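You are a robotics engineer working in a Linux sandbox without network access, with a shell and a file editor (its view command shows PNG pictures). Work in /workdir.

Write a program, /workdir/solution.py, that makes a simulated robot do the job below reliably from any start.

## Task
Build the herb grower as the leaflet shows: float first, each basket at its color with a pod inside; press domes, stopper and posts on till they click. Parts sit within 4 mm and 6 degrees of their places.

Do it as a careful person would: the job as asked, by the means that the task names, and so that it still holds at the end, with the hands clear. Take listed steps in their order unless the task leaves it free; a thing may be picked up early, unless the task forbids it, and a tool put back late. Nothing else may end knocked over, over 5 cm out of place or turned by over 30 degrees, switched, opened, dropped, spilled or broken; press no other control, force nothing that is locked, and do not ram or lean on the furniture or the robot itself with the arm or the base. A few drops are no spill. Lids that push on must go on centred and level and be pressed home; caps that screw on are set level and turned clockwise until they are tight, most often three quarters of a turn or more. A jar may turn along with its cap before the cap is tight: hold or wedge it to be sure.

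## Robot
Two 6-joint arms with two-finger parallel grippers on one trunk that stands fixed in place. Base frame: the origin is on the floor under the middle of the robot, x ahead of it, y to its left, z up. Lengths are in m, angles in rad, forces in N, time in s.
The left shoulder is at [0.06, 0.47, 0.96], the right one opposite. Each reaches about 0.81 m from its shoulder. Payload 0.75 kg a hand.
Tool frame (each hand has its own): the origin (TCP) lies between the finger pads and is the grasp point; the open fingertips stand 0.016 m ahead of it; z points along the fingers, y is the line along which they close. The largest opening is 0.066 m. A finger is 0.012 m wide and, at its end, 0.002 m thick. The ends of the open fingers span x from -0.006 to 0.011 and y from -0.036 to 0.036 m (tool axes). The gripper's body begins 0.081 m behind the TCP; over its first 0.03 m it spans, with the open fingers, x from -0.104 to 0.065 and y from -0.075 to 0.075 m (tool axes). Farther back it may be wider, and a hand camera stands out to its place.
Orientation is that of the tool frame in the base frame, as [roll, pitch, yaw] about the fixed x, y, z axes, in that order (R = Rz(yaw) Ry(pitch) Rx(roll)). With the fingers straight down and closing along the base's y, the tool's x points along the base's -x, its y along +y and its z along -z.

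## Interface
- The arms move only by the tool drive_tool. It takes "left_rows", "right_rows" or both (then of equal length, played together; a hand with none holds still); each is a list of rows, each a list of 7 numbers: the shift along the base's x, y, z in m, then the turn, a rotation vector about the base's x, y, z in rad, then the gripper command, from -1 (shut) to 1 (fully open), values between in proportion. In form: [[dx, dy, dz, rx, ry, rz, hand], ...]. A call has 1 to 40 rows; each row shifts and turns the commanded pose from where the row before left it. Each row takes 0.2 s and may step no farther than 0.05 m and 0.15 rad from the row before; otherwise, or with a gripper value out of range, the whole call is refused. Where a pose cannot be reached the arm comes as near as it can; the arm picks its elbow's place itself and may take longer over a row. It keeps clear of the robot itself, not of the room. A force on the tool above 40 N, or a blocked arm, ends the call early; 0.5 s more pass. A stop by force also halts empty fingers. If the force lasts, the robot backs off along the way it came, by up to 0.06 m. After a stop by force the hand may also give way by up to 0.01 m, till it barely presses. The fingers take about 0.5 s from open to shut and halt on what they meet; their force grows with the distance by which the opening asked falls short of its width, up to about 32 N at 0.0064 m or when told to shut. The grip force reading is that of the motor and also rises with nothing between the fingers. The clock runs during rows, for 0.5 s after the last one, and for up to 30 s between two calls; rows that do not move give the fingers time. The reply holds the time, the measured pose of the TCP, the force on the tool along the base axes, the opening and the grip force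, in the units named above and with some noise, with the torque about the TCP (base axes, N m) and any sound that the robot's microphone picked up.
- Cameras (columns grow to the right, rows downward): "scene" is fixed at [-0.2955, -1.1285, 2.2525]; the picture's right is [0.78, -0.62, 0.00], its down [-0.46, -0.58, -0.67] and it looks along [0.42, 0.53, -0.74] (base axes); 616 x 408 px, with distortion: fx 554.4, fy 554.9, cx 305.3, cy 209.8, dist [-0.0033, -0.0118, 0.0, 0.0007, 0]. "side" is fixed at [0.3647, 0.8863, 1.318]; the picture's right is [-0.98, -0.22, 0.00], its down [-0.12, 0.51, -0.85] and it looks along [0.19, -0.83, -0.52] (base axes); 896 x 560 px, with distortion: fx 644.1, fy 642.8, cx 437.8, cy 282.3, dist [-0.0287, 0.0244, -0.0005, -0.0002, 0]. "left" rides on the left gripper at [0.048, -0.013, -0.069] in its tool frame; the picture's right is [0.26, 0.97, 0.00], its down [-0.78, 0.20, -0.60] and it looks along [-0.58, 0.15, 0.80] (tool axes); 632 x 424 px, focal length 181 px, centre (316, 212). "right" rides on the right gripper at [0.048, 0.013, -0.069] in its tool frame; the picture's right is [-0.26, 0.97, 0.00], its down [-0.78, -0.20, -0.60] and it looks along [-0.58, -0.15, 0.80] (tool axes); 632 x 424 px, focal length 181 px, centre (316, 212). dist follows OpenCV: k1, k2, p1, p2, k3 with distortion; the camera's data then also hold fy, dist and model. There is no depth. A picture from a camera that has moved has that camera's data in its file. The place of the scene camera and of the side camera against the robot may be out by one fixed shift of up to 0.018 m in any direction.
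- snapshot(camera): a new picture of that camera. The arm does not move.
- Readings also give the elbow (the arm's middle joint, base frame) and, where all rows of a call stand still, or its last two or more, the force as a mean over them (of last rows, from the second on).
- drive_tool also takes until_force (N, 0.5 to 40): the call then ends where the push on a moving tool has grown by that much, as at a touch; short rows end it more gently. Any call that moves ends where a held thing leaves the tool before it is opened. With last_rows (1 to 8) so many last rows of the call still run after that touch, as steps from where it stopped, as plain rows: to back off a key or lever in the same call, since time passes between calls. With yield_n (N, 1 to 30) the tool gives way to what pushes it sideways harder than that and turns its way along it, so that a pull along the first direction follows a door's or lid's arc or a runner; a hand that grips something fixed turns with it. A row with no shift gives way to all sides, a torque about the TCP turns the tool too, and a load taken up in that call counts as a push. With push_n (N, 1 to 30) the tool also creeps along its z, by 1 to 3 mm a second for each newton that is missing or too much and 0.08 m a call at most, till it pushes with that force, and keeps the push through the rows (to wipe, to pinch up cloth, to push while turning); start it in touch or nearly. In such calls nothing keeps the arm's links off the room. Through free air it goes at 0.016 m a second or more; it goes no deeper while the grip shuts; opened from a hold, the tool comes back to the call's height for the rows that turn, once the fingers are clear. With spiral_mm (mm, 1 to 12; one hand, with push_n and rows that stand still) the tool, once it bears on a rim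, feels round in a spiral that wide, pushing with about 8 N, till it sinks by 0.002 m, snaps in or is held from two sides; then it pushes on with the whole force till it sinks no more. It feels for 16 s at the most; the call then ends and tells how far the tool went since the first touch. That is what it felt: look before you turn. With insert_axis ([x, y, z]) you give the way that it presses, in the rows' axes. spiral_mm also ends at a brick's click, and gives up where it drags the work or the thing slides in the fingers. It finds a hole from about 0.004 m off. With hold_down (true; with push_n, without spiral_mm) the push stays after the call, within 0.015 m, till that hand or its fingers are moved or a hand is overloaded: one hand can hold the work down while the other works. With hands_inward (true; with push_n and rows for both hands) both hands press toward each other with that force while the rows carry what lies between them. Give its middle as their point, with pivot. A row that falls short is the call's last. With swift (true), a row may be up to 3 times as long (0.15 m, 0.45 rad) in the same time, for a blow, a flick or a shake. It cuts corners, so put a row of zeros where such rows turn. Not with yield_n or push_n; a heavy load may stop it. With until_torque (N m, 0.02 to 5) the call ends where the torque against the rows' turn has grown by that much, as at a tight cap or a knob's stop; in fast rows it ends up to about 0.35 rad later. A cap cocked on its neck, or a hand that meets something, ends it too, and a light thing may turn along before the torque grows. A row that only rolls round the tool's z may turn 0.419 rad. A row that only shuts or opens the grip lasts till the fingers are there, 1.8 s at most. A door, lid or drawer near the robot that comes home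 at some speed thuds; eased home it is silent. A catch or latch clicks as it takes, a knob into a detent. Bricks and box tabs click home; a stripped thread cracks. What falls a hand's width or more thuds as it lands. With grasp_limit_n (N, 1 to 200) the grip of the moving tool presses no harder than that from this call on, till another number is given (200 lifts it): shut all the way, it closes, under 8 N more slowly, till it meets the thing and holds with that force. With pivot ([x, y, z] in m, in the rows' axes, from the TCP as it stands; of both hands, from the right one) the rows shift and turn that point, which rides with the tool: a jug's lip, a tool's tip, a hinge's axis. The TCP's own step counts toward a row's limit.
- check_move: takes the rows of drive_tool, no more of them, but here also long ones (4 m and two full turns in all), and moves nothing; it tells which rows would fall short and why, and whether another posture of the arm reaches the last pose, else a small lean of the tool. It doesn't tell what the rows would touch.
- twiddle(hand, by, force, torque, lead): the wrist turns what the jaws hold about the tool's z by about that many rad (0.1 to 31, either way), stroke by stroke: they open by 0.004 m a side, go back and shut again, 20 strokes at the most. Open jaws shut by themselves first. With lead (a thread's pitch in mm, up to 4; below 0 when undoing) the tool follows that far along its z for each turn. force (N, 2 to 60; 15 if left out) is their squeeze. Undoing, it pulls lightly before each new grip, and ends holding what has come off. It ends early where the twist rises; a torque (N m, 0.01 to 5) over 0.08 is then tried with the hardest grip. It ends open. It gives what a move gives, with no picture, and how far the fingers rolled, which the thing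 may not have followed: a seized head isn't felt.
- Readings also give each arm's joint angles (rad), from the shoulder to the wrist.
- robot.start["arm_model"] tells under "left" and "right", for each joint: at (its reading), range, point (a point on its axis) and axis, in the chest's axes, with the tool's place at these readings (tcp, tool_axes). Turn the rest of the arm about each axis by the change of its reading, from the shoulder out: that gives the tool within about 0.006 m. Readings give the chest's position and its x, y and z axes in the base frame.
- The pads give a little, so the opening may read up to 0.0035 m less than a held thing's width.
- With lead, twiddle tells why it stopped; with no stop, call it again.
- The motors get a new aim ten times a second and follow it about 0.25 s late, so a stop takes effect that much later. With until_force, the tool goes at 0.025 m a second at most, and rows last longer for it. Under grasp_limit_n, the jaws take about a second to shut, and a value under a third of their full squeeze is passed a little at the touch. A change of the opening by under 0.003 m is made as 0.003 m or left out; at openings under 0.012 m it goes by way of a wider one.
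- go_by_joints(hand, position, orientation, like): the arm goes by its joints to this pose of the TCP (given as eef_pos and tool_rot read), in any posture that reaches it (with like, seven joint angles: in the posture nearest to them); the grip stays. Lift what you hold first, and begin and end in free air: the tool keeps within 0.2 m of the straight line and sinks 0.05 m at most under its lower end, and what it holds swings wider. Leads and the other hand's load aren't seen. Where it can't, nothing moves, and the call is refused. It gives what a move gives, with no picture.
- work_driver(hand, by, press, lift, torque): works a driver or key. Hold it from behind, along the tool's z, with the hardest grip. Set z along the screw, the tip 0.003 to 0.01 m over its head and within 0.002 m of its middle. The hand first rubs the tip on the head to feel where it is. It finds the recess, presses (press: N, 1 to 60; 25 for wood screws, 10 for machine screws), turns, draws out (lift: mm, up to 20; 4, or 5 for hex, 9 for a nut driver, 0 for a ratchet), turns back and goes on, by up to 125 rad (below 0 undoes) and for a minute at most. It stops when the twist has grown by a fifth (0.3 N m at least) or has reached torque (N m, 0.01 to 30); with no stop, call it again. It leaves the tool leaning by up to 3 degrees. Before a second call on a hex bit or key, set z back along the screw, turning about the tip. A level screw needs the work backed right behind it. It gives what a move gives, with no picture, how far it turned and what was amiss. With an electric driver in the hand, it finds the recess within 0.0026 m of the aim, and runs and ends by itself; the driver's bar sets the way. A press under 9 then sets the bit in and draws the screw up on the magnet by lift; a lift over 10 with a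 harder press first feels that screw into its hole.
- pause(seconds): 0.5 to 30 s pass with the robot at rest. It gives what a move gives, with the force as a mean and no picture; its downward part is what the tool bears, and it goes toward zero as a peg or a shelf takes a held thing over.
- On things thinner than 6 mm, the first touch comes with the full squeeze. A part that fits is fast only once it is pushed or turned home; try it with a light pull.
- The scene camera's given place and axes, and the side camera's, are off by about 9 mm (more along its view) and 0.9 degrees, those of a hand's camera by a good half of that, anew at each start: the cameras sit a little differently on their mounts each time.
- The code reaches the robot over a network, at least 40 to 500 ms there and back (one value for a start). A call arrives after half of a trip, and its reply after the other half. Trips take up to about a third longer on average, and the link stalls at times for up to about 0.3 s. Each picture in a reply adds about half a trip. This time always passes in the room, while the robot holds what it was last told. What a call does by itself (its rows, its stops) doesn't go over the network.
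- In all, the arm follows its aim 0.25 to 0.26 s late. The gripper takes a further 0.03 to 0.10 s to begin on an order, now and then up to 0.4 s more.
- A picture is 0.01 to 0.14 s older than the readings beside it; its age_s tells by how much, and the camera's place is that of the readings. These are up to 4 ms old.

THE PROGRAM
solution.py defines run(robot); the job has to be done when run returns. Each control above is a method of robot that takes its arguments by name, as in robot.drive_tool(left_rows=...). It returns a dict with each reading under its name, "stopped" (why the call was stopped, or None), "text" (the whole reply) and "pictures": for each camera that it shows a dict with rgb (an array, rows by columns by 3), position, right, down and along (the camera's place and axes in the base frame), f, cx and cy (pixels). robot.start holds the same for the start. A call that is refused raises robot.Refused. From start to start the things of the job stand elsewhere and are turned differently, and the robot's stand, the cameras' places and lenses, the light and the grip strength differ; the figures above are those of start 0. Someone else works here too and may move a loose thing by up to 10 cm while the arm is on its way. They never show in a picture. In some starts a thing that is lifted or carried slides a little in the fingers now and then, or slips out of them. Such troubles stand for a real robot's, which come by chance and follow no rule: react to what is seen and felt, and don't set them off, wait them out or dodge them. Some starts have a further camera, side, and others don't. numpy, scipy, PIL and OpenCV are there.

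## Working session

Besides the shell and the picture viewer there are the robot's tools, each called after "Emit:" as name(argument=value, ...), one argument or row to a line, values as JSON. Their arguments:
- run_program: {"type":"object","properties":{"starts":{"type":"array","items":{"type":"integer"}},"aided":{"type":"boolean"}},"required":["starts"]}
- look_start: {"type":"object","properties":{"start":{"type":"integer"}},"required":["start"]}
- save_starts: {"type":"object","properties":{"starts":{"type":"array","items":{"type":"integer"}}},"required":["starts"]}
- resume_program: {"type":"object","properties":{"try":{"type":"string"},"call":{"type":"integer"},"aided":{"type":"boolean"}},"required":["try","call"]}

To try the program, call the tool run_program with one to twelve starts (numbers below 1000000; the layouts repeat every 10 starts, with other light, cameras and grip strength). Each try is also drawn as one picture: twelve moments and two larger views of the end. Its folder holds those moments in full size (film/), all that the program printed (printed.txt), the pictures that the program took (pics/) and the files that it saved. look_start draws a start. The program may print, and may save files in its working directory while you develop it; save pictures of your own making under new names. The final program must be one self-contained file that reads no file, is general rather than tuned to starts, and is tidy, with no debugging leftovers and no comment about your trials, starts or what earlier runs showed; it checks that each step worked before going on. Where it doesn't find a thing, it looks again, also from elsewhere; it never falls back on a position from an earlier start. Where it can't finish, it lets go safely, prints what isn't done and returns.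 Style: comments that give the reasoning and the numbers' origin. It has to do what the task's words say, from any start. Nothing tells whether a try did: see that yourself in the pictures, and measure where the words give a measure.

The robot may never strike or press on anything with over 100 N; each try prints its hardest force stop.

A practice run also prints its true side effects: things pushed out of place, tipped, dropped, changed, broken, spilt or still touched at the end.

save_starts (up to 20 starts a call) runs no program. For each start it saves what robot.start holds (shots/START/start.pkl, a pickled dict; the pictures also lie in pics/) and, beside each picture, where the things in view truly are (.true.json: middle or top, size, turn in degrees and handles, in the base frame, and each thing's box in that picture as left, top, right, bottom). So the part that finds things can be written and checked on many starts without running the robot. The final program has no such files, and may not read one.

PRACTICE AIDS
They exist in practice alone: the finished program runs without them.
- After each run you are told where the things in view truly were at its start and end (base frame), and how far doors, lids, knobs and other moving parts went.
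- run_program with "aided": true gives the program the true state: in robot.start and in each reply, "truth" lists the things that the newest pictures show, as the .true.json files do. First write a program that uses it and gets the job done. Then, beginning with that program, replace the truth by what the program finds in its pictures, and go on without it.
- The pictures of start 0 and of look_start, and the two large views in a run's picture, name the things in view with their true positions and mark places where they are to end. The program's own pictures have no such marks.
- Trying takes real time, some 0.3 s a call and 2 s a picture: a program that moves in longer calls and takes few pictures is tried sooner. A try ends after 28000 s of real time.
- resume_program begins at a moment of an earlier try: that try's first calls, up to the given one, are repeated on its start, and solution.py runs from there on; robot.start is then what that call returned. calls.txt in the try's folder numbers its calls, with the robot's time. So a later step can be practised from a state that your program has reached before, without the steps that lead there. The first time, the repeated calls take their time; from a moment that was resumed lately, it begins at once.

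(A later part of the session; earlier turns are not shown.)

```bash
cd /workdir && grep -v '#dev$' src/i_hands.py | sed -n 1,215p
```

```text
# ---------------------------------------------------------------- handling

# Where a small part is tried in turn, in mm beside the measured seat: along the camera's line of
# sight, where pictures tell least, and across it. Aim and move together scatter by about 1 mm.
ASIDE = [(0, 0), (0, 0), (1.5, 0), (-1.5, 0), (0, 1.5), (0, -1.5), (0, 0)]
FIRM = np.arange(6, 40, 5)      # N; push fits take 5 to 45, and the robot stops itself at 40


class Seat:
    """Where a part belongs: a point (mm) of the things that bear it. On its way the part first meets them
    at the height depth; it is in if it stops less than slack above its place. A part that fingers cannot
    follow is let go above its place and slides the rest."""

    def __init__(self, name, bases, point, depth, slack, clicks=False, slides=0):
        self.name, self.bases, self.point = name, bases, np.array(point) * MM
        self.depth, self.slack, self.clicks, self.slides = depth * MM, slack * MM, clicks, slides * MM

    @property
    def pose(self):
        points = [place(base.pose, self.point) for base in self.bases]
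        along = points[-1] - points[0] if len(points) > 1 else self.bases[0].pose[:3, 0]
        return pose(np.mean(points, 0), turn(2, np.arctan2(along[1], along[0])))

    @property
    def release(self):
        return shifted(self.pose, self.slides * UP)

    def holds(self, thing):
        """Whether the part, as last measured, is in. A long part that is not rides up with one side."""
        shape = thing.shape
        point = 0 * UP if shape is POST else shape.middle
        off = place(thing.pose, point) - place(self.pose, point)
        rise = np.abs(thing.pose[2, :2]) @ np.ptp(shape.box, axis=0)[:2]        # from its lowest corner to its highest
        level = lean_of(thing.pose) < 8 * DEG if shape.round else rise < self.slack
        highest = self.slack * (0.7 if shape.round and not self.clicks else 1)
        return level and not thing.askew and norm(off[:2]) < 5 * MM and -8 * MM < off[2] < highest


def squared(hold):
    """A round thing's pose in the tool frame after the pads have centred it and turned it square to them."""
    axis = hold[:3, 2]
    pinched = hold[:3, 3] + axis * ((PADS - hold[:3, 3]) @ axis)
    return pose(pinched * [1, 0, 1], spin(np.cross(axis, unit(axis * [1, 0, 1])))) @ pose(-pinched) @ hold


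def aim(arm, goal, near):
    """The tool's pose that puts the held thing at a goal; a round thing keeps the turn it has near there."""
    R = (near @ arm.hold)[:3, :3]
    if arm.held.shape.round:
        goal = pose(goal[:3, 3], spin(np.cross(R[:, 2], goal[:3, 2])) @ R)
    return goal @ inverse(arm.hold)


class Hands:
    def __init__(self, room, eyes):
        self.room, self.eyes = room, eyes

    def rise(self, arm, height=LIFT):
        """Straight up, as far as the arm reaches."""
        path = arm.line(shifted(arm.tool, height * UP))
        path = path[np.cumprod(arm.slack(path) > min(0, arm.slack(arm.q)) - 0.04) > 0]
        return arm.follow(path, pace=0.012, free=False) if len(path) else None

    def take(self, thing, move):
        """Checks from above that the thing is still there, goes down and shuts the fingers on it."""
        arm, grasp = move.arm, move.grasp
        self.eyes.use(arm)
        arm.grip = 2 * grasp.opening / FULL_OPENING - 1
        self.room.travel(arm, shifted(move.tool, LIFT * UP))
        planned, view, thing.views = thing.pose, arm.look(), []
        thing.tried.append(move.tool[:3, :3])
        # Each time this picture disagrees with the earlier ones, they count for less.
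        margins = (1, 0.8, 0.4) if thing.shape is POST else (2, 0.8) if thing.shape.round else (1, 0.3)
        share = self.eyes.confirm(thing, [view], *np.multiply(margins, min(1 + thing.doubts, 4 / margins[0])))
        if share is not None and share <= max(0, usual(thing) - 0.06 * thing.doubts):
            thing.doubts += 1
            raise Trouble(f"the {thing.name} is not where it was")
        loose = thing.shape.round and 30 * DEG < lean_of(thing.pose) < 150 * DEG or not grasp.width
        move.tool = thing.pose @ inverse(planned) @ move.tool
        back = 2 * MM * thing.pose[:3, 2] * np.sign(-move.tool[:3, 2] @ thing.pose[:3, 2])      # along its axis
        target = shifted(move.tool, min(thing.snags, 2) * back)
        arm.settle(shifted(target, min(LIFT, (thing.shape.radius + thing.middle[2] + 0.018 - target[2, 3])) * UP))
        stop, aside = arm.follow(arm.line(target), pace=0.01, free=False), np.zeros(2)
        for within in np.linspace(1.8, 3.5, 9) * MM:
            # Near the end of its reach the hand may shift by millimetres as it eases, so that comes before the check.
            stop = stop or arm.ease()
            # Beside a lying thing the fingertips may meet the table a little early, which does no harm.
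            off = norm((target[:3, 3] - arm.tcp) * [1, 1, 0.55 if loose and arm.tcp[2] > target[2, 3] else 1])
            # Held aside twice running by more than moves scatter, a finger rides on a neighbour and might upset it.
            before, aside = aside, (target[:3, 3] - arm.tcp)[:2]
            if stop or off > 9 * MM or aside @ before > (3.3 * MM) ** 2:
                break
            if off < within:
                arm.shut(thing.shape.squeeze)
                # The pads give by up to 3.5 mm.
                wider = arm.opening - (grasp.width or min(arm.opening, 2 * thing.shape.box[1, 0]))
                if arm.opening < 2 * MM or wider < -5 * MM:
                    break
                if wider < 3 * MM and (loose or -1 * MM - within < arm.tcp[2] - target[2, 3] < within + 2.7 * MM):
                    hold, thing.tried, thing.snags = inverse(arm.tool) @ thing.pose, [], 0
                    return squared(hold) if thing.shape.round else hold
                if wider > 3 * MM:          # the fingertips have caught a flange or shoulder just beyond
                    target, thing.snags = shifted(target, back), thing.snags + loose
                if loose:                   # it may roll away as the fingers open
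                    break
                arm.set_opening(grasp.opening)
            stop = arm.follow(arm.line(target), pace=0.004, free=False)
        arm.set_opening(grasp.opening)
        self.rise(arm)
        raise Trouble(f"the fingers did not close well on the {thing.name}")

    def pick(self, thing, move):
        """Takes and lifts a thing. A short part that was found tipped, or that sits oddly in the fingers,
        may be askew by more than pictures show."""
        arm, shape, tipped = move.arm, thing.shape, 6 * DEG < lean_of(thing.pose) < 60 * DEG
        on_basket = shape is DOME and self.eyes.anchor.distance(thing.middle[None], 1)[0] < 0.04
        if on_basket:                       # the basket's flange is as wide as the dome, and the fingers must miss it
            move.tool = shifted(move.tool, 4 * MM * UP)
        arm.hold = arm.first_hold = self.take(thing, move)
        arm.held, arm.took = thing, move
        if thing.home is None and not shape.round:
            thing.home = thing.pose
        if on_basket:
            # Wedged on its basket it would take that along; a small circle lets the deck knock the basket off.
            self.rise(arm, 16 * MM)
            arm.follow(arm.ik(shifted(arm.tool, 6 * MM * turn(2, HEADINGS)[:, :, 0])), pace=0.004, free=False)
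        self.rise(arm)
        _, share = self.look_at_hand(arm)
        if not shape.round:
            arm.first_hold = arm.hold
        elif shape is not POST and not thing.rested:
            thing.askew |= tipped or arm.opening > (move.grasp.width or 0) + 1 * MM or share < usual(thing) + 0.03

    def look_at_hand(self, arm, *earlier):
        """A picture of the held thing, and the share of its edges that fit there."""
        if arm.opening < 2 * MM:
            raise Trouble(f"the {arm.held.name} has slipped out")
        view = arm.look()
        if arm.held.shape is POST:
            share = self.eyes.post_in_hand(arm, [*earlier, view])
        else:
            share = self.eyes.in_hand(arm, view)
        return view, share

    def let_go(self, arm):
        """The hand may rise by millimetres as it eases. It then goes down again, since a dropped pod topples."""
        low = arm.tool
        arm.ease()
        if arm.tcp[2] > low[2, 3] + 2 * MM:
            arm.follow(arm.line(low), pace=0.004, free=False)
        thing, arm.held, narrow = arm.held, None, arm.opening + 2 * MM
        wide = min(max(arm.took.grasp.opening, arm.opening + 8 * MM), FULL_OPENING)
        for _ in range(3):
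            arm.set_opening(wide)
            if arm.opening > wide - 3 * MM:
                break
            # The fingers are inside a basket's mouth, and spread there they would lift it.
            arm.set_opening(min(narrow, arm.opening - 3 * MM))
            self.rise(arm, 6 * MM)
        self.rise(arm)
        return thing

    def drag(self, thing, move, goal):
        arm, step = move.arm, goal @ inverse(thing.pose)
        hold = self.take(thing, move)
        arm.follow(arm.line(step @ arm.tool), pace=0.006, free=False)
        self.eyes.put(thing, laid_flat(arm.tool @ hold, thing.pose[2, 3]))
        arm.ease()
        arm.set_opening(move.grasp.opening)
        self.rise(arm)

    def roll(self, basket, move, rolled, way):
        """Pushes a lying basket along with the part in the hand, slowly enough for it to stop when that does."""
        arm, basket.views = move.arm, []
        self.room.travel(arm, shifted(move.tool, LIFT * UP))
        view = self.look_at_hand(arm)[0]
        if self.eyes.confirm(basket, [view], 2, 0.8) != 0:
            arm.settle(aim(arm, way[0], move.tool), within=1.5 * MM)
            arm.follow(arm.ik(shifted(arm.tool, way[:, :3, 3] - way[0, :3, 3])), pace=0.003, free=False)
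            basket.pose = rolled
            self.rise(arm)

    def sink(self, arm, target, heights, short):
        """Lowers the tool to one height over the target after the other, till it stays behind: it has
        touched then, with about 0.7 N for each millimetre. short tells how high it still is."""
        for height in heights:
            # Near full reach a single move may fall short by chance, so an early touch has to be felt twice.
            for _ in range(2 if height > 0 else 1):
                stop = arm.follow(arm.line(shifted(target, height * UP)), pace=0.004, free=False)
                if stop:
                    return
                if short() < height + (3.5 if height > 0 else 2) * MM:
                    break
            else:
                return

    def set_down(self, arm, tool, hold):
        """Puts the held thing where that tool pose and hold would have it, to be taken anew."""
        goal = tool @ hold
        self.room.travel(arm, shifted(tool, (0.03 if arm.held.shape.round else LIFT) * UP))
        self.look_at_hand(arm)
        target = aim(arm, goal, tool)
        planned, righted = self.room.clearance(arm, arm.ik(np.array([tool, target])), arm.opening)
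        if arm.slack(arm.ik(target)) < -0.03 or righted < min(planned, 0) - 3 * MM:
            target = tool                   # it has swung too far in the fingers to be righted here
        arm.settle(shifted(target, 0.022 * UP), tries=1)
        self.sink(arm, target, np.array([3, -2.5, -6, -10]) * MM, lambda: arm.tcp[2] - target[2, 3])
        thing = self.let_go(arm)
        thing.askew, thing.rested = False, True
        thing.pose = shifted(goal, (thing.pose[:3, 3] - goal[:3, 3]) * [1, 1, 0])
        view = arm.look()
        if self.eyes.confirm(thing, [view], 2.5, 1) and lean_of(goal) < 1 * DEG:
            thing.views = [view]
```

```bash
cd /workdir && grep -v '#dev$' src/j_job.py
```

```text
# ---------------------------------------------------------------- the job

COLOURS = ("green", "purple", "yellow", "red")
REACH = 0.737               # from the shoulder to fingertips on the table, tilted by 45 degrees


class Job:
    def __init__(self, robot):
        self.arms = [Arm(robot, "left"), Arm(robot, "right")]
        self.room = Room()
        self.eyes, self.planner = Eyes(self.room, self.arms), Planner(self.room, self.arms)
        self.hands = Hands(self.room, self.eyes)
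        self.trough, self.deck = Thing("trough", TROUGH, ["white"]), Thing("deck", DECK, ["bamboo"])
        self.lamp, self.float = Thing("lamp bar", LAMP, ["white"]), Thing("float", FLOAT, ["cork", "orange"])
        self.stopper = Thing("stopper", STOPPER, ["blue"])
        self.baskets = [Thing(f"{colour} basket", BASKET, [colour]) for colour in COLOURS]
        self.pods = [Thing("pod", POD, ["peat"]) for _ in COLOURS]
        self.domes = [Thing("dome", DOME, ["clear"]) for _ in COLOURS]
        self.posts = [Thing("post", POST) for _ in SOCKETS]
        self.trays = [Thing("small tray", SMALL_TRAY, ["grey", "clear"]),
                      Thing("large tray", LARGE_TRAY, ["grey", "clear", "bamboo"])]
        self.leaflet = Thing("leaflet", LEAFLET, ["white"])
        self.sockets = [Seat("socket", self.trays[1:], (*socket, PLATE), 17.5, 10) for socket in SOCKETS]
        self.ears = [Seat("post", [self.trough], (x, 0, EAR_TOP - POST_PIN), POST_PIN, 10, clicks=True)
                     for x in (-EAR_X, EAR_X)]
        self.room.stands = self.sockets + self.ears
        self.left_to_do, self.drags = ["everything"], 0
        self.good_place = None                  # the trough's pose when it was last judged within reach

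    def take_stock(self):
        """Calibrates the arms and finds all things, the large and plain ones first."""
        eyes, room, views = self.eyes, self.room, []
        for arm in self.arms:
            self.hands.rise(arm, max(1.04 - arm.tcp[2], 0.005))
        singles = [self.leaflet, self.trough, self.deck, self.lamp, *self.baskets, self.float, self.stopper]
        kinds = [[thing] for thing in singles] + [self.pods, self.trays[:1], self.domes, self.trays[1:], self.posts]
        for _ in range(3):
            views += eyes.survey()
            firmness = calibrate(self.arms, views)
            for k, alike in enumerate(kinds):
                if k == 0 or alike and alike[0].shape is DOME:
                    for arm in self.arms:
                        arm.paints = paints_of([view for view in views if view.arm is arm], self.trays[0])
                kinds[k] = alike and eyes.locate(alike, self.places_for(alike, views), views)
            if not any(kinds):
                break
        else:
            missing = [thing.name for alike in kinds for thing in alike]
            raise Trouble(f"these are nowhere to be seen: {', '.join(missing)}")
        recalibrate(self.arms, views, [thing for thing in room.things if thing is not self.leaflet], firmness)
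        for thing in room.things:
            thing.pose = levelled(thing)
        room.table, room.work = np.mean([tray.pose[2, 3] for tray in self.trays]), [self.trough]
        # The lamp bar looks the same either way round; it is taken to lie as the deck beside it does.
        if self.lamp.pose[:3, 0] @ self.deck.pose[:3, 0] < 0:
            self.lamp.pose = self.lamp.pose @ pose(R=turn(2, np.pi))
        order = eyes.label_colours(self.deck, views, COLOURS)
        self.baskets = [self.baskets[COLOURS.index(colour)] for colour in order]

    def places_for(self, alike, views):
        """The large tray is mostly covered and the posts have no colour, so what they are next to leads to them."""
        shape, tray = alike[0].shape, self.trays[1]
        if shape is LEAFLET:
            return leaflet_guesses(views, self.room.table)
        if shape is POST:
            return [] if tray.pose is None else [socket.pose for socket in self.sockets]
        if shape is LARGE_TRAY:
            return [] if self.deck.pose is None else [self.deck.pose @ pose([0, -0.062, -0.020])]
        return self.eyes.candidates(alike[0], views, *WORK_PLACE, len(alike) + (2 if shape.round else 4))

    def stages(self):
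        """The leaflet's steps: for each seat the parts that fit it. A seat's depth is how far its part
        goes into it, and its slack a small share of that, above the 2 mm by which heights are in doubt."""
        trough, deck = [self.trough], [self.deck]
        return [[(Seat("float", trough, (*STEM_HOLE, FLOOR), 34, 7), [self.float])],
                [(Seat("deck", trough, (0, 0, RIM), 28, 4), deck)],
                [(Seat(basket.name, deck, (*hole, PLATE - FLANGE), FLANGE, 6), [basket])
                 for basket, hole in zip(self.baskets, BASKET_HOLES)],
                [(Seat(f"pod in the {basket.name}", [basket], (0, 0, 3), 29, 7, slides=26), self.pods)
                 for basket in self.baskets],
                [(Seat(f"dome on the {basket.name}", [basket], (0, 0, COLLAR), 12, 5, clicks=True), self.domes)
                 for basket in self.baskets],
                [(Seat("stopper", deck, (*FILL_HOLE, PLATE - PLUG), PLUG, 5.5, clicks=True), [self.stopper])],
                [(ear, self.posts) for ear in self.ears],
                [(Seat("lamp bar", self.posts, (0, 0, POST_SHOULDER), 16.5, 5.5), [self.lamp])]]

    def nearest_arm(self, thing):
        return min(self.arms, key=lambda arm: norm(arm.shoulder - thing.middle) + 0.3 * norm(arm.tcp - thing.middle))

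    def trough_stands_well(self):
        """Whether the trough's ears are still where they were judged, give or take what the arms disagree by."""
        return bool(self.trough.views) and self.good_place is not None and all(
            norm(place(self.trough.pose, ear.point) - place(self.good_place, ear.point)) < 0.015 for ear in self.ears)

    def place_trough(self):
        """Drags the trough nearer if the deck, a post or the lamp bar would hardly reach it."""
        loads = [(self.deck, pose(RIM * MM * UP)), (self.lamp, pose((EAR_TOP - POST_PIN + POST_SHOULDER) * MM * UP))]
        loads += [(post, pose(ear.point)) for post, ear in zip(self.posts, self.ears)]
        while not self.trough_stands_well():
            self.eyes.inspect(self.trough, self.nearest_arm(self.trough))
            goal = self.planner.better_place(self.trough, loads)
            if goal is None or self.drags == 6:
                self.good_place = self.trough.pose
            else:
                self.drags, self.trough.views = self.drags + 1, []
                self.hands.drag(self.trough, self.planner.wall_pinch(self.trough, goal), goal)

    def recover(self, thing):
        """After a mishap the part is looked at anew, and also for whether it has left the hand."""
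        thing.views = []
        for arm in self.arms:
            if arm.held:
                arm.ease()
                if arm.opening < 2 * MM:
                    arm.held, thing.askew, thing.rested = None, False, False
                    thing.pose = thing.shape.resting(thing.middle * [1, 1, 0] + self.room.table * UP)
                    self.hands.rise(arm, 0.03)

    def fetch(self, basket):
        """Rolls a basket nearer that lies too far off to be gripped. The float, held by its stem, serves
        as a longer finger."""
        arm = min(self.arms, key=lambda arm: norm(arm.shoulder - basket.middle))
        for _ in range(16):
            holder = next((arm for arm in self.arms if arm.held), None)
            doubt = 0 if basket.views else 0.015
            if norm((basket.middle - arm.shoulder)[:2]) + doubt < REACH or abs(basket.pose[2, 2]) > 0.5:
                return
            try:
                if not holder:
                    self.place_trough()
                if not basket.views:
                    self.eyes.inspect(basket, holder or arm)
                elif not holder and not self.float.views:
                    self.eyes.inspect(self.float, self.nearest_arm(self.float))
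                else:
                    rolled, way = self.planner.rolling(basket, arm)
                    move = self.planner.next_move(self.float, way[0])
                    if not holder:
                        self.hands.pick(self.float, move)
                    elif move.last:
                        self.hands.roll(basket, move, rolled, way)
                    else:
                        self.hands.set_down(holder, move.tool, holder.hold)
            except Trouble as trouble:
                self.recover(self.float)

    def advance(self, thing, seat):
        """One step of the part's way to its seat."""
        holder = next((arm for arm in self.arms if arm.held is thing), None)
        anchor = self.eyes.anchor
        if holder and not anchor.views and not thing.shape.round:
            self.hands.put_back(holder)         # a long part hides too much to search with it in hand
        elif anchor is self.trough and not holder and not self.trough_stands_well():
            self.place_trough()
        elif not anchor.views:
            self.eyes.inspect(anchor, holder or self.nearest_arm(anchor))
        elif holder:
            try:
                move = self.planner.next_move(thing, seat.release)
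            except Trouble:
                self.hands.put_back(holder)
                raise
            self.hands.insert(move, seat) if move.last else self.hands.set_down(holder, move.tool, holder.hold)
        elif not thing.views:
            self.eyes.inspect(thing, self.nearest_arm(thing))
        elif seat.holds(thing):
            self.room.work.append(thing)
        else:
            move = self.planner.pick(thing, seat.release)
            # A long part will hide its seat, so that is measured first.
            unseen = [base for base in seat.bases if move.last and not thing.shape.round and not base.seen_by(move.arm)]
            if unseen:
                (self.eyes.inspect if unseen[0] is anchor else self.eyes.measure)(unseen[0], move.arm)
            elif not thing.seen_by(move.arm):
                self.eyes.inspect(thing, move.arm)
            else:
                self.hands.pick(thing, move)

    def secure(self, thing, seat):
        """Presses on a part till it clicks. One that sits well and has stood three hard presses is in."""
        if not self.eyes.anchor.views:
            self.eyes.inspect(self.eyes.anchor, self.nearest_arm(thing))
        move, clicks = self.planner.pushing(thing), [arm.clicks for arm in self.arms]
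        if thing.shape is POST:
            self.eyes.measure(thing, move.arm)
            pressed = bool(thing.views) and seat.holds(thing)
            if pressed:
                self.hands.drive_in(thing, seat, self.planner.pushing(thing))
        else:
            pressed = self.hands.poke(thing, seat, move)
        thing.clicked, thing.presses = clicks != [arm.clicks for arm in self.arms], thing.presses + pressed
        if thing.clicked:
            thing.askew = False
        elif pressed and thing.presses >= 3 and not thing.askew:
            print(f"The {seat.name} sits in its place, but no click was heard.")
        else:
            self.room.work.remove(thing)
            raise Trouble(f"the {thing.name} does not click")

    def restore(self, basket):
        """Seeks a basket that is missed in its hole, and puts it in again if it has come out."""
        for arm in self.arms:
            if arm.held:
                self.hands.put_away(arm)
        basket.views, basket.missed = [], 0
        self.room.work.remove(basket)
        self.mount(basket, basket.seat)

    def mount(self, thing, seat):
        steps, thing.seat = iter(range(80)), seat
        for patience in reversed(range(14)):
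            if seat.bases[0].shape is BASKET and seat.bases[0].missed > 1:
                self.restore(seat.bases[0])
            try:
                while thing not in self.room.work:
                    if next(steps, None) is None:
                        raise Trouble(f"the {thing.name} does not get to its place")
                    self.advance(thing, seat)
                if seat.clicks and not thing.clicked:
                    self.secure(thing, seat)
                return
            except Trouble as trouble:
                self.recover(thing)
                if not patience:
                    raise

    def centre_lamp(self):
        """The posts have over 4 mm of play at their tops. The deck sits within 1.5 mm of the trough's
        middle and is measured to 0.7 mm, so the bar has to be within 1.8 mm of the deck's."""
        for patience in reversed(range(5)):
            off = (self.deck.middle - self.lamp.middle) * [1, 1, 0]
            if norm(off) < 1.8 * MM:
                return
            if not patience:
                raise Trouble(f"the lamp bar stays {norm(off) / MM:.1f} mm off the middle")
            move = self.planner.next_move(self.lamp, self.lamp.pose)
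            with contextlib.suppress(Trouble):
                self.hands.drag(self.lamp, move, shifted(self.lamp.pose, off))
            self.eyes.measure(self.lamp, move.arm)

    def rank(self, thing):
        """Standing parts go first and near ones before far ones: that makes room round the others."""
        return (lean_of(thing.pose) > 0.5) + norm(self.nearest_arm(thing).shoulder - thing.middle)

    def build(self):
        self.take_stock()
        stages = self.stages()
        self.left_to_do = [seat.name for stage in stages for seat, _ in stage]
        for basket in self.baskets:
            self.fetch(basket)
        for stage in stages:
            while stage:
                pairs = [(seat, thing) for seat, parts in stage for thing in parts if thing not in self.room.work]
                seat, thing = min(pairs, key=lambda pair: self.rank(pair[1]))
                if thing.shape is LAMP and (self.posts[1].middle - self.posts[0].middle) @ self.trough.pose[:3, 0] < 0:
                    self.posts.reverse()
                self.mount(thing, seat)
                stage[:] = [entry for entry in stage if entry[0] is not seat]
                self.left_to_do.remove(seat.name)
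        self.left_to_do = ["centring the lamp bar"]
        self.centre_lamp()

    def clear_away(self):
        for arm in sorted(self.arms, key=lambda arm: not arm.held):
            try:
                if arm.held:
                    self.hands.put_away(arm)
                self.eyes.park(arm)
            except Trouble as trouble:
                print(f"The {arm.name} hand stays where it is: {trouble}.")


def run(robot):
    job = Job(robot)
    try:
        job.build()
    except Exception as trouble:            # whatever it was, the hands still have to be freed
        print(f"Stopped because {trouble}. Not done: {', '.join(job.left_to_do)}.")
    job.clear_away()
```

```bash
cd /workdir && grep -v '#dev$' src/f_room.py && cat src/c_parts.py && grep -n -A22 "^class Grasp\|^def pushes_on" src/c_shape.py | head -60 && grep -n -A32 "^class Thing" src/c_shape.py
```

```text
# ---------------------------------------------------------------- moving among things

TABLE = 0.74                # the worktop's nominal height; it is measured again after the survey
SHELF = (0.18, 0.833)       # x and z of the front edge of the shelf that the robot's arms stand on
HEADINGS = np.arange(-180, 180, 15) * DEG


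def hand_spheres(opening, side):
    """The hand as spheres in the tool frame (rows of x, y, z and radius), from its outline in pictures."""
    rows = []
    for z in (15, 12, 8, 3, -3, -10, -19, -30, -44, -61):
        radius = np.interp(z, (-72, -40, 16), (12, 9.5, 1))
        back, front = np.interp(z, (-40, 16), (-23, -1.5)), np.interp(z, (-40, 16), (28, 6.5))
        rows += [(x, y * (opening / MM / 2 + radius), z, radius)
                 for x in np.linspace(back + radius, front - radius, 3) for y in (1, -1)]
        if -50 < z < 5:                     # the finger's back is narrower, and stands off by 0.43 mm for each mm
            rows += [(x, y * (opening / MM / 2 + 9 - 0.43 * z - radius), z, radius)
                     for x in (0.7 * back + radius, 0.7 * front - radius) for y in (1, -1)]
    rows += [(x, y * (opening / MM / 2 + 24), z, 13) for x in (-4, 12) for y in (1, -1) for z in (-49, -66)]
    rows += [(x, y, -85, 14) for x in (-10, 13) for y in range(-63, 64, 21)]            # the fingers' rail
    rows += [(52, -13 * side, -80, 18), (35, -13 * side, -100, 20)]                     # camera
    rows += [(x, y, -115, 24) for x in (-102, -80, -50) for y in (-8, 8)]               # bracket
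    rows += [(-15, 0, z, 32) for z in (-120, -150, -180, -205)]                         # motor and wrist
    return np.array(rows) * MM


class Room:
    """What stands on the table, and the ways round it."""

    def __init__(self):
        self.table = TABLE
        self.things = []
        self.work = []          # the trough and what is mounted on it
        self.stands = []        # the seats that can hold a post upright

    def move_work(self, before, after):
        for thing in self.work:
            thing.pose = after @ inverse(before) @ thing.pose

    def distance(self, points, without=(), table=True):
        """Distances from points to the nearest thing, good up to 5 cm."""
        flat = points.reshape(-1, 3)
        distance = flat[:, 2] - self.table if table else np.ones(len(flat))
        for thing in self.things:
            if thing not in without:
                near = norm(flat - thing.middle) < thing.shape.radius + 0.05
                if near.any():
                    distance[near] = np.minimum(distance[near], thing.distance(flat[near], 0.05))
        return distance.reshape(points.shape[:-1])

    def clearance(self, arm, q, opening, without=(), loaded=False, table=True):
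        """The least distance of the arm, and if loaded of what it holds, from all else."""
        T, joints, _ = arm.links(q)
        spheres = hand_spheres(opening, arm.side)
        if loaded and arm.held:
            spheres = np.vstack([spheres, np.c_[carry(arm.hold, arm.held.shape.skin), 0 * arm.held.shape.skin[:, 0]]])
        share = np.linspace(0, 1, 6)[:, None]
        forearm = joints[..., 2:3, :] * share + joints[..., 3:4, :] * (1 - share)
        points = np.concatenate([carry(T, spheres[:, :3]), forearm], -2)
        things = (self.distance(points, [*without, arm.held], table) - np.r_[spheres[:, 3], [0.035] * 6]).min(-1)
        # Of all the arm only the wrist comes near the shelf; its motor stands out by 50 mm, and it may sag by 8.
        return np.minimum(things, norm(np.maximum(joints[..., 3, ::2] - SHELF, 0)) - 0.058)

    def way(self, arm, goal, opening):
        """Paths from where the arm is to joint angles: the shortest that keeps 15 mm from everything.
        Where it must, the hand rises, and draws in toward the shoulder to be able to."""
        def raised(q, height, inward):
            T = arm.fk(q)
            home = unit((arm.shoulder - T[:3, 3]) * [1, 1, 0])
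            drawn_in = home * (inward + np.arange(0, 0.2, 0.01))[:, None]
            options = arm.ik(shifted(T, max(0, height - T[2, 3]) * UP + drawn_in))
            return options[np.argmax(arm.slack(options) > 0)]

        ends = self.clearance(arm, np.array([arm.q, goal]), opening, loaded=True)
        best, best_score = None, -np.inf
        for inward, height in itertools.product((0, 0.06, 0.14), self.table + np.arange(0, 0.38, 0.04)):
            up, down = raised(arm.q, height, inward), raised(goal, height, inward)
            paths = [arm.line(arm.fk(up)), arm.swing(down, up), arm.line(arm.fk(goal), arm.fk(down))]
            q = np.vstack(paths)
            if arm.slack(q).min() < min(0, arm.slack(arm.q)) - 0.03 or np.abs(np.diff(q, axis=0)).max() > 0.2:
                continue
            # Near its ends a way need not be freer than they are.
            tcp = arm.fk(q)[:, :3, 3]
            wanted = np.minimum(15 * MM, (ends - 1.5 * MM + 0.2 * norm(tcp[:, None] - tcp[[0, -1]])).min(1))
            spare = min(0, (self.clearance(arm, q, opening, loaded=True) - wanted).min())
            score = 100 * spare - norm(np.diff(tcp, axis=0)).sum()
            if score > best_score:
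                best, best_score, best_spare = [path for path in paths if len(path) > 1] or paths[-1:], score, spare
            if spare == 0:
                break
        if best is None or best_spare < -6 * MM:
            raise Trouble(f"there is no free way for the {arm.name} arm")
        return best

    def travel(self, arm, target):
        # Empty fingers take the opening last asked for as they set out.
        paths = self.way(arm, arm.ik(target), arm.opening if arm.held else (arm.grip + 1) / 2 * FULL_OPENING)
        stop = arm.follow(*paths, pace=0.03 if arm.held else 0.045)
        if stop:
            raise Trouble(f"the {arm.name} arm was stopped on its way ({stop})")

    def lookouts(self, arm, point, distance):
        """Tool poses that show a point in the clear top of the picture from about a distance."""
        heading, tilt, far = combinations(HEADINGS, np.arange(-15, 50, 15) * DEG, distance * np.array([1, 1.3]))
        R = tool_axes(heading, tilt)
        sight = R @ arm.stated_mount[:3, :3] @ unit(np.array([0, -0.62, 1]))
        T = pose(point - far[:, None] * sight - R @ arm.stated_mount[:3, 3], R)
        keep = arm.slack(arm.ik(T)) > 0.03
        keep[keep] = self.clearance(arm, arm.ik(T[keep]), arm.opening, loaded=True) > 0.025
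        return T[keep], sight[keep], far[keep]

    def in_sight(self, arm, T, thing):
        """The points of a thing's edges that a picture from a tool pose would show."""
        others = [other.at(T @ arm.hold) if other is arm.held else other for other in self.things]
        return arm.imagine(T).edges(thing, others)[0]

    def look_at(self, arm, thing, distance, earlier=()):
        """A picture that shows much of a thing, from a side that the earlier pictures did not show."""
        T, sight, far = self.lookouts(arm, thing.middle, distance)
        if not len(T):
            raise Trouble(f"the {arm.name} hand cannot look at the {thing.name}")
        score = -0.12 * np.abs(arm.ik(T) - arm.q).max(-1) - 3 * far - 0.3 * norm(sight[:, :2])
        if earlier:
            score += np.min([norm(sight - unit(thing.middle - view.eye)) + 0.15 * norm(T[:, :3, 0] - view.tool[:3, 0])
                             for view in earlier], axis=0)
        best = np.argsort(-score)[:30 if thing.shape.round else 90]
        shown = np.array([len(self.in_sight(arm, T[k], thing)) for k in best])
        self.travel(arm, T[best[np.argmax(score[best] + (1 if thing.shape.round else 3) * shown / (shown.max() + 1))]])
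        return arm.look()


# The kit and its two trays, as measured in close pictures. Weights are in N. Most feet have a
# 2 mm chamfer, so the lowest edge that shows lies that much above the support.
EAR_X, EAR_TOP, RIM, FLOOR, PLATE = 141, 50, 66, 6, 8
FLANGE, COLLAR, POST_PIN, POST_SHOULDER, PLUG = 43, 46, 18, 158, 8.5
CONE_TIP = -45.5            # where the line through a basket's foot and flange meets its axis
STEM_HOLE, FILL_HOLE = (103, 22), (103, -22)
BASKET_HOLES = [(x, 8) for x in (-100, -48, 4, 56)]
LABELS = [(x, -34) for x, _ in BASKET_HOLES]
RACK_HOLES = [(x, -92) for x in (-114, -38, 38, 114)]
SOCKETS = [(-50, -105), (50, -105)]
TROUGH = Shape(Slab(2, RIM, rounded(260, 110, 11), rounded(249, 99, 6)),
               Turned(ring(35.5, 30, FLOOR, 40), *STEM_HOLE),
               *[Turned(ring(26.4, 10, 2, EAR_TOP), x) for x in (-EAR_X, EAR_X)],
               hidden=[Slab(0, FLOOR, rounded(256, 106, 9))],
               grasps=[pinch([x, y, RIM - 10], heading + flip, tilt, 10, 5.5, 24)
                       for x, y, heading in [(x, y, 0) for x in range(-100, 101, 25) for y in (-52.2, 52.2)]
                       + [(x, y, 90) for x in (-127.2, 127.2) for y in (-27, 27)]
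                       for flip in (0, 180) for tilt in range(-40, 41, 10)])
# The deck is wider than the hand, so a finger goes into each of two neighbouring holes.
DECK = Shape(Slab(2, PLATE, rounded(260, 110, 11), circle(10.5, *STEM_HOLE), circle(23, *FILL_HOLE),
                  *[circle(34, *hole) for hole in BASKET_HOLES]),
             marks=[lines_at(rounded(45.5, 25.5, 0.1, *label), PLATE) for label in LABELS], weight=1.2, rests=[(0, 20)],
             grasps=[pinch([x + 26, y, 4], heading, tilt, 11, 18.5, 19, ((x + 26) / 80) ** 2)
                     for x, y in BASKET_HOLES[:3] for heading in (-90, 90) for tilt in range(-40, 41, 10)])
LAMP = Shape(Slab(2, 14, rounded(310, 40, 11), circle(9.6, -EAR_X), circle(9.6, EAR_X)), weight=1.2, rests=[(0, 20)],
             grasps=[pinch([x, 0, 7], heading, tilt, 10, 40, 16, (x / 22) ** 2)
                     for x in range(-40, 41, 10) for heading in (0, 180) for tilt in range(-40, 41, 10)])
BASKET = Shape(Turned([(0, 0), (11.1, 0.7), (15.6, FLANGE), (21.4, FLANGE), (21.4, COLLAR), (17.4, COLLAR), (17.4, 58),
                       (14.2, 58), (13.3, FLANGE), (9, 3), (0, 3)]), rests=[(0, 8), (76, 2), (180, 2)],
               grasps=round_grasps(COLLAR + 2.5, 34.8, (FLANGE + 1.5, 42.8), (12, 26)), squeeze=12)
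POD = Shape(Turned([(0, 0), (6.5, 0), (8.4, 2), (12.4, 46.5), (0, 47)]), marks=[lines_at(circle(6), 47.5)],
            rests=[(0, 6), (85, 4), (180, 4)], grasps=round_grasps(35, 24.5, (38, 24.5), (14, 20)), squeeze=6)
DOME = Shape(Capped(20.2, 13), marks=[lines_at(circle(35.2), 0)], clear=True, rests=[(0, 6), (180, 4)],
             grasps=round_grasps(3, 41), pushes=pushes_on(32), squeeze=30)
FLOAT = Shape(Turned([(0, 0), (11.5, 0), (13.5, 2), (13.5, 20.5), (3.7, 22.5), (3.7, 84), (0, 84)]),
              rests=[(0, 6), (90, 2)], grasps=round_grasps(66, 7.4, (45, 7.4), (11, 27)), squeeze=15)
STOPPER = Shape(Turned([(0, 0), (9.8, 0), (11.7, 2), (11.7, PLUG), (14.7, PLUG), (14.7, 21), (0, 22)]),
                rests=[(0, 4), (90, 2), (180, 4)], grasps=round_grasps(PLUG + 2, 29.4, (14, 29.4)),
                pushes=pushes_on(21.5))
# Tilted far back, the camera would look down the post and not see how it sits in the fingers.
POST = Shape(Turned([(0, 0), (4.3, 0), (4.3, POST_PIN), (7.4, POST_PIN), (7.4, POST_SHOULDER), (4.2, POST_SHOULDER),
                     (4.2, 172.5), (2.5, 174.5), (0, 174.5)]), weight=0.5, rests=[(0, 6), (90, 2)],
             grasps=round_grasps(110, 14.8, (100, 14.8), back=10), pushes=pushes_on(POST_SHOULDER + 2.5, 8.4))
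LEAFLET = Shape(Slab(-2, 0, rounded(306, 422, 0.1, 153)))       # it stands at 61 degrees
SMALL_TRAY = Shape(Slab(0, 8, rounded(330, 250, 14)),
                   Slab(50, 54, rounded(310, 52, 0.1, 0, -92), *[circle(34, *hole) for hole in RACK_HOLES]),
                   *[Turned(ring(32, 21, 8, 22), x, -22) for x, _ in RACK_HOLES],
                   hidden=[Slab(8, 50, rounded(6, 52, 0.1, x, -92)) for x in (-152, 152)])
LARGE_TRAY = Shape(Slab(0, 8, rounded(330, 250, 14)), *[Turned(ring(23, 11, 8, 25.5), *socket) for socket in SOCKETS],
                   hidden=[Slab(8, 20, rounded(8, 180, 0.1, x, 20)) for x in (-107, 107)])
127:class Grasp:
128-    """The tool's pose in a thing's frame, the thing's width there, how far the fingers open beforehand,
129-    and how much the planner shuns it."""
130-
131-    def __init__(self, T, width, opening, cost=0.0):
132-        self.pose, self.width, self.opening, self.cost = T, width, opening, cost
133-
134-
135-def pinch(point, heading, tilt, depth, width, play=11, cost=0.0):
136-    """A grasp whose fingertips go by a depth beyond a point of the thing."""
137-    R = tool_axes(heading * DEG, tilt * DEG)
138-    return Grasp(pose((point - R @ (TIP - depth * UP)) * MM, R), width * MM, (width + play) * MM, cost)
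139-
140-
141-def round_grasps(low, width, *girths, back=60):
142-    """Grasps at all angles to a round thing's axis. From its top end the corners of the fingertips
143-    come down to the height low, tilted back by no more than back; at the edge of the reach they may also stop short.
144-    From its side or foot they take it at one of the girths, each a height and a diameter."""
145-    grasps = []
146-    for tilt, short in [(tilt, 0) for tilt in range(-back, 61, 10)] + [(35, 0), (45, 0), (45, 6), (50, 6), (55, 6)]:
147-        across, along = abs(np.sin(tilt * DEG)), np.cos(tilt * DEG)
148-        height = low + (6 * along + TIP_REACH) * across
149-        grasps.append(pinch([0, 0, height], 0, tilt, 6 * across - short, width, cost=short / 8))
--
154:def pushes_on(height, width=0):
155-    """Ways to press on a round thing at a height: the lower corner of the fingertips bears on its axis,
156-    or, with the fingers shut on a pin of that width, on the shoulder beside the pin."""
157-    pushes = []
158-    for tilt in range(-40, 56, 5):
159-        R, corner = tool_axes(0, tilt * DEG), TIP + [np.clip(tilt / 3, -TIP_REACH, TIP_REACH), 0, 0]
160-        pushes.append(Grasp(pose((height * UP - R @ corner) * MM, R), width * MM, 3 * width * MM))
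161-    return pushes
162-
163-
164-class Shape:
165-    """A part's solids and the lines printed on it. Its origin is the middle of its foot. rests lists
166-    the ways it may be found: by how many degrees it leans, and how high its support usually is."""
167-
168-    def __init__(self, *solids, marks=(), hidden=(), clear=False, weight=0.1, rests=((0, 0),),
169-                 grasps=(), pushes=(), squeeze=32):
170-        self.solids, self.clear, self.weight = solids + tuple(hidden), clear, weight
171-        self.grasps, self.pushes, self.squeeze = list(grasps), list(pushes), squeeze
172-        self.shown, self.rests = solids, [(lean * DEG, height * MM) for lean, height in rests]
173-        self.round = len(solids) == 1 and isinstance(solids[0], Turned)
174-        self.lines = np.vstack([solid.lines for solid in solids] + list(marks))
175-        corners = np.vstack([solid.box for solid in self.solids]) * MM
176-        self.box = np.array([corners.min(0), corners.max(0)])
197:class Thing:
198-    def __init__(self, name, shape, paints=(), T=None, riders=()):
199-        self.name, self.shape, self.paints, self.pose = name, shape, paints, T
200-        self.riders = riders    # what is mounted on it, with poses in its frame
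201-        self.views = []         # close pictures of it where it is now
202-        self.clicked, self.presses = False, 0
203-        self.askew = False      # it may sit otherwise than believed, so it has to be set down and taken anew
204-        self.rested = False     # it has been set down on a level place
205-        self.home = None        # where a long part was first taken from
206-        self.doubts = 0         # how often a close look found it less clearly than usual
207-        self.tried = []         # the tool's axes in the tries to take it that have just failed
208-        self.seat, self.missed = None, 0        # where it was mounted, and how often a look missed it there
209-        self.snags = 0          # how often the fingers have just closed on a wider part of it than meant
210-
211-    def seen_by(self, arm):
212-        """The two arms disagree by a few millimetres, so each measures for itself what it handles."""
213-        return len(self.views) > 1 and self.views[0].arm is arm
214-
215-    def at(self, T):
216-        return Thing(self.name, self.shape, self.paints, T, self.riders)
217-
218-    @property
219-    def middle(self):
220-        return place(self.pose, self.shape.middle)
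221-
222-    def distance(self, points, beyond=0.02):
223-        """Signed distances of points from the thing; for those farther off, just a bound."""
224-        local = (points - self.pose[:3, 3]) @ self.pose[:3, :3]
225-        distance = np.maximum(self.shape.box[0] - local, local - self.shape.box[1]).max(-1)
226-        near = distance < beyond
227-        if near.any():
228-            distance[near] = self.shape.distance(local[near])
229-        return distance
```

```bash
cd /workdir && grep -v '#dev$' src/i_hands.py | sed -n '/def poke/,/def drive_in/p'; sed -n '/def confirm/,/def in_hand/p' src/h_eyes.py | grep -v '#dev$' | head -60; cat src/dev_log.py; cat dev/nv.py | head -50; grep -n '#dev' src/j_job.py | cut -c1-170
```

```text
    def poke(self, thing, seat, move):
        """Presses with shut fingers on a part that has not clicked. Returns whether it sat well enough for that."""
        arm, planned, clicks = move.arm, thing.pose, move.arm.clicks
        self.eyes.use(arm)
        arm.grip = -1.0
        self.room.travel(arm, shifted(move.tool, 0.035 * UP))
        view = arm.look()
        self.eyes.follow_work([view])
        target = thing.pose @ inverse(planned) @ move.tool
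        arm.settle(shifted(target, (seat.depth + 4 * MM) * UP))
        self.sink(arm, target, np.array([3, -3, -6]) * MM, lambda: arm.tcp[2] - target[2, 3])
        # Higher up it is cocked on the rim, and lower down the fingers have missed it.
        high = arm.tcp[2] - target[2, 3]
        sits = -4 * MM < high < 7 * MM
        if sits and arm.clicks == clicks:
            # One that may be cocked gets only the first two pushes, or it would spring off.
            top = place(inverse(target) @ thing.pose, thing.shape.height * UP)
            self.bear(arm, top, FIRM if high < 3.5 * MM else FIRM[:2])
        # Unless it has clicked, it is set anew if it stays high, as a wedged one does by 5 mm, or after two presses.
        thing.askew = not sits or arm.tcp[2] - target[2, 3] > 2.5 * MM or thing.presses == 1
        self.rise(arm, 0.035)
        return sits

    def drive_in(self, post, seat, move):
    def confirm(self, thing, views, shift, height, lean=None):
        """How well a thing shows where it was, as the share of its edges: 0 if it is not there, None if
        the pictures show too little of that place. If it is there, its pose is made exact. Shift, height
        (mm) and lean (degrees) say how far off it may be; unless told otherwise, a level thing stays level."""
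        trial, views = thing.at(thing.pose), showing(thing, views)
        others = [other for other in self.room.things if other is not thing]
        if sum(len(view.edges(thing, others)[0]) for view in views) < (20 if thing.shape.round else 35):
            return None
        lean = 2 * (lean_of(thing.pose) > 1 * DEG) if lean is None else lean
        edges = fit(trial, views, spread(trial, shift, height, lean, 2 if thing.shape.round else 1), others)
        paint = likeness(trial, views, others) if thing.shape.round and not thing.shape.clear else 1
        if edges < usual(thing) - 0.12 or paint < 0.15:
            return 0
        self.put(thing, trial.pose)
        return edges

    def follow_work(self, views):
        """Keeps track of the trough and all that is on it. Past a long part so little of it shows
        that the fit could slide along the line of sight, so its height is then taken as known.
        Otherwise it may seem to lean by the third of a degree that the camera is off after calibration."""
        hidden = views[0].arm.held and not views[0].arm.held.shape.round
        if self.confirm(self.anchor, views, *((1.2, 0.3, 0) if hidden else (2.5, 1.5, 0.3))) == 0:
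            self.anchor.views = []
            raise Trouble("the trough is not where it was")

    def in_hand(self, arm, view):


import pickle as _pickle, time as _time
np.set_printoptions(precision=1,suppress=True,linewidth=220)
_D={}
def say(*a):
    if 'out' not in _D: _D['out']=open('out.txt','w')
    print(f"{_D.get('t',0):.0f}",*[round(float(x),2) if isinstance(x,(float,np.floating)) else x for x in a],file=_D['out'],flush=True)
def note(tag,view,things,room):
    if 'notes' not in _D: _D['notes']=open('notes.pkl','wb')
    say(f'  [{_D["pics"]}]',tag)
    _pickle.dump(dict(tag=tag,pic=_D['pics'],t=_D['t'],errors=view.arm.errors,paints=view.arm.paints,read=view.read,things=[(t.name,t.pose) for t in things],room=[(t.name,t.pose) for t in room.things],table=room.table),_D['notes']); _D['notes'].flush()
class Log:
    def __init__(s,robot):
        s.r=robot; s.start=robot.start; s.Refused=robot.Refused; s.f=open('log.pkl','wb'); s.n=0; s.put('start',{},robot.start); _D['pics']=-1
    def put(s,name,kw,r):
        r=dict(r); r['pictures']={c:{k:v for k,v in p.items() if k!='rgb'} for c,p in r.get('pictures',{}).items()}; r['wall']=_time.time(); r['cpu']=_time.process_time()
        _pickle.dump((name,kw,r),s.f); s.f.flush(); _D['t']=r.get('time_s',_D.get('t',0))
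        if name=='snapshot': _D['pics']+=1
        extra=[l for l in r.get('text','').split('\n') if name not in('start','snapshot') and l and not l.startswith(('time_s','left_','right_','chest','left joints allow','right joints allow','stops so far'))]
        if extra: say('   !',s.n,' | '.join(extra)[:300])
    def __getattr__(s,name):
        def f(**kw):
            r=getattr(s.r,name)(**kw); s.n+=1; s.put(name,kw,r); return r
        return f
# note viewer / replay: N=Run('008_start39'); N.view(k) = View of picture k; N.show([note numbers])
import sys,os,pickle,time
sys.path.insert(0,'/workdir/dev'); sys.path.insert(0,'/workdir')
import util; from util import sheet
from core import load,FakeRobot
exec(load('a_head','b_arm','c_shape','c_parts','c_view','d_calib','e_fit','e_find','f_room','g_plan','h_eyes','i_hands'))
np.set_printoptions(precision=1,suppress=True,linewidth=200)
def say(*a): print(*[round(float(x),2) if isinstance(x,(float,np.floating)) else x for x in a])
def note(*a): pass
SHP={'trough':TROUGH,'deck':DECK,'lamp bar':LAMP,'float':FLOAT,'stopper':STOPPER,'pod':POD,'dome':DOME,'post':POST,'small tray':SMALL_TRAY,'large tray':LARGE_TRAY,'leaflet':LEAFLET}
PT={'trough':['white'],'deck':['bamboo'],'lamp bar':['white'],'float':['cork','orange'],'stopper':['blue'],'pod':['peat'],'dome':['clear'],'post':[],'small tray':['grey','clear'],'large tray':['grey','clear','bamboo'],'leaflet':['white']}
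TN={'stoneware trough':'trough','level float':'float','planting deck':'deck','peat pod':'pod','humidity dome':'dome'}
def mk(n,T): return Thing(n,SHP.get(n,BASKET),PT.get(n,[n.split()[0]]),T)
def draw(v,things,others=(),k=3,box=None):
    im=cv2.resize(v.rgb,None,fx=k,fy=k,interpolation=cv2.INTER_CUBIC); im=(255*(im/255.)**.8).astype(np.uint8)
    cs,_=cv2.findContours(cv2.resize(v.clear,None,fx=k,fy=k,interpolation=0),cv2.RETR_LIST,1); cv2.drawContours(im,cs,-1,(255,0,255),1)
    for t in things:
        p,n=v.edges(t,[*things,*others])
        if len(p)==0: continue
        uv=v.project(p)[0]; off,sure,sc=v.steps_near(p,n,1)
        for a,o,s in zip(uv,off,sure): cv2.circle(im,tuple(np.int32((a+.5)*k*8-4)),10,(0,255,0) if abs(o)<1 and s>.5 else (255,255,0) if s>.5 else (0,200,255),-1,cv2.LINE_AA,3)
    if box is not None:
        t=things[0] if box is True or isinstance(box,(int,float)) else box; m=8 if box is True or not isinstance(box,(int,float)) else box
        uv=v.project(carry(t.pose,t.shape.skin))[0]; lo=np.clip(uv.min(0)-m,0,[600,400]).astype(int)*k; hi=np.clip(uv.max(0)+m,20,[632,424]).astype(int)*k; im=im[lo[1]:hi[1],lo[0]:hi[0]]
    return im
def tiles(ims,n,size=320,labels=None,name='/workdir/v/a.png'):
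    sheet([cv2.resize(i,None,fx=size/max(i.shape[:2]),fy=size/max(i.shape[:2]),interpolation=cv2.INTER_AREA) if i.size else np.zeros((9,9,3),np.uint8) for i in ims],n,labels=labels,name=name)
class Run:
    def __init__(s,d):
        s.d=d if '/' in d else '/workdir/runs/'+d; s.L=util.calls(s.d); s.P=util.pics(s.d,load=False); s.R=FakeRobot(s.L[0][2]); s.arms={h:Arm(s.R,h) for h in('left','right')}; s.N=[]; s.V={}
        if os.path.exists(s.d+'/notes.pkl'):
            f=open(s.d+'/notes.pkl','rb')
            while True:
                try: s.N.append(pickle.load(f))
                except Exception: break
        for h,a in s.arms.items(): a.camera_shifts=[]
        for n in s.N:
            c=[k for k in range(max(0,n['pic']-25),min(n['pic']+1,len(s.P)))]
            n['k']=min(c,key=lambda k:np.abs(np.delete(s.P[k]['read'][s.P[k]['cam']+'_joint angles'],2)-n['read']).max()-1e-4*k); a=s.arms[s.P[n['k']]['cam']]; a.errors=n['errors']; a.paints=n['paints'] if 'paints' in n else np.float32(np.array(list(PAINTS.values()))+np.r_[n['white'],0,0,0])
    def view(s,k):
        if k not in s.V:
            p=dict(s.P[k]); p['rgb']=cv2.imread(p['file'])[...,::-1].copy(); a=s.arms[p['cam']]; a.take_reading(p['read']); s.R.snapshot=lambda camera:{'pictures':{camera:p},'text':''}
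            s.V[k]=v=a.look(); v.k=k; v.t=p['read']['time_s']
        return s.V[k]
    def find(s,tag='',name='',t0=0,t1=1e9): return [n for n in s.N if tag in n['tag'] and t0<=n['t']<=t1 and (not name or any(name in x for x,_ in n['things'][:1]))]
    def scene(s,n):
        v=s.view(n['k']); T=[mk(*x) for x in n['things']]; O=[mk(*x) for x in n['room'] if not any(x[0]==y[0] and norm(x[1][:3,3]-y[1][:3,3])<.004 for y in n['things'])]; return v,T,O
    def pic(s,n,box=None):
        v,T,O=s.scene(n); return draw(v,T,O,box=box)
    def truth(s,k,name):
53:        say('recalibrated', np.array([arm.errors for arm in self.arms]) * 1000)  #dev
62:        note('stock', views[-1], [], room)  #dev
142:                    say('fetch', move.arm.name, bool(holder), move.last, move.cost)  #dev
150:                say('TROUBLE', trouble)  #dev
169:            say('place', thing.name, move.arm.name, move.last, move.cost)  #dev
177:            say('pick', thing.name, move.arm.name, move.cost)  #dev
231:                say('TROUBLE', trouble)  #dev
241:            say('lamp off', off * 1000)  #dev
258:        stages = [stages[k] for k in globals().get('ONLY', range(8))]  #dev
266:                say('=====', seat.name)  #dev
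286:    robot = Log(robot)  #dev
291:        import traceback; traceback.print_exc()  #dev
```

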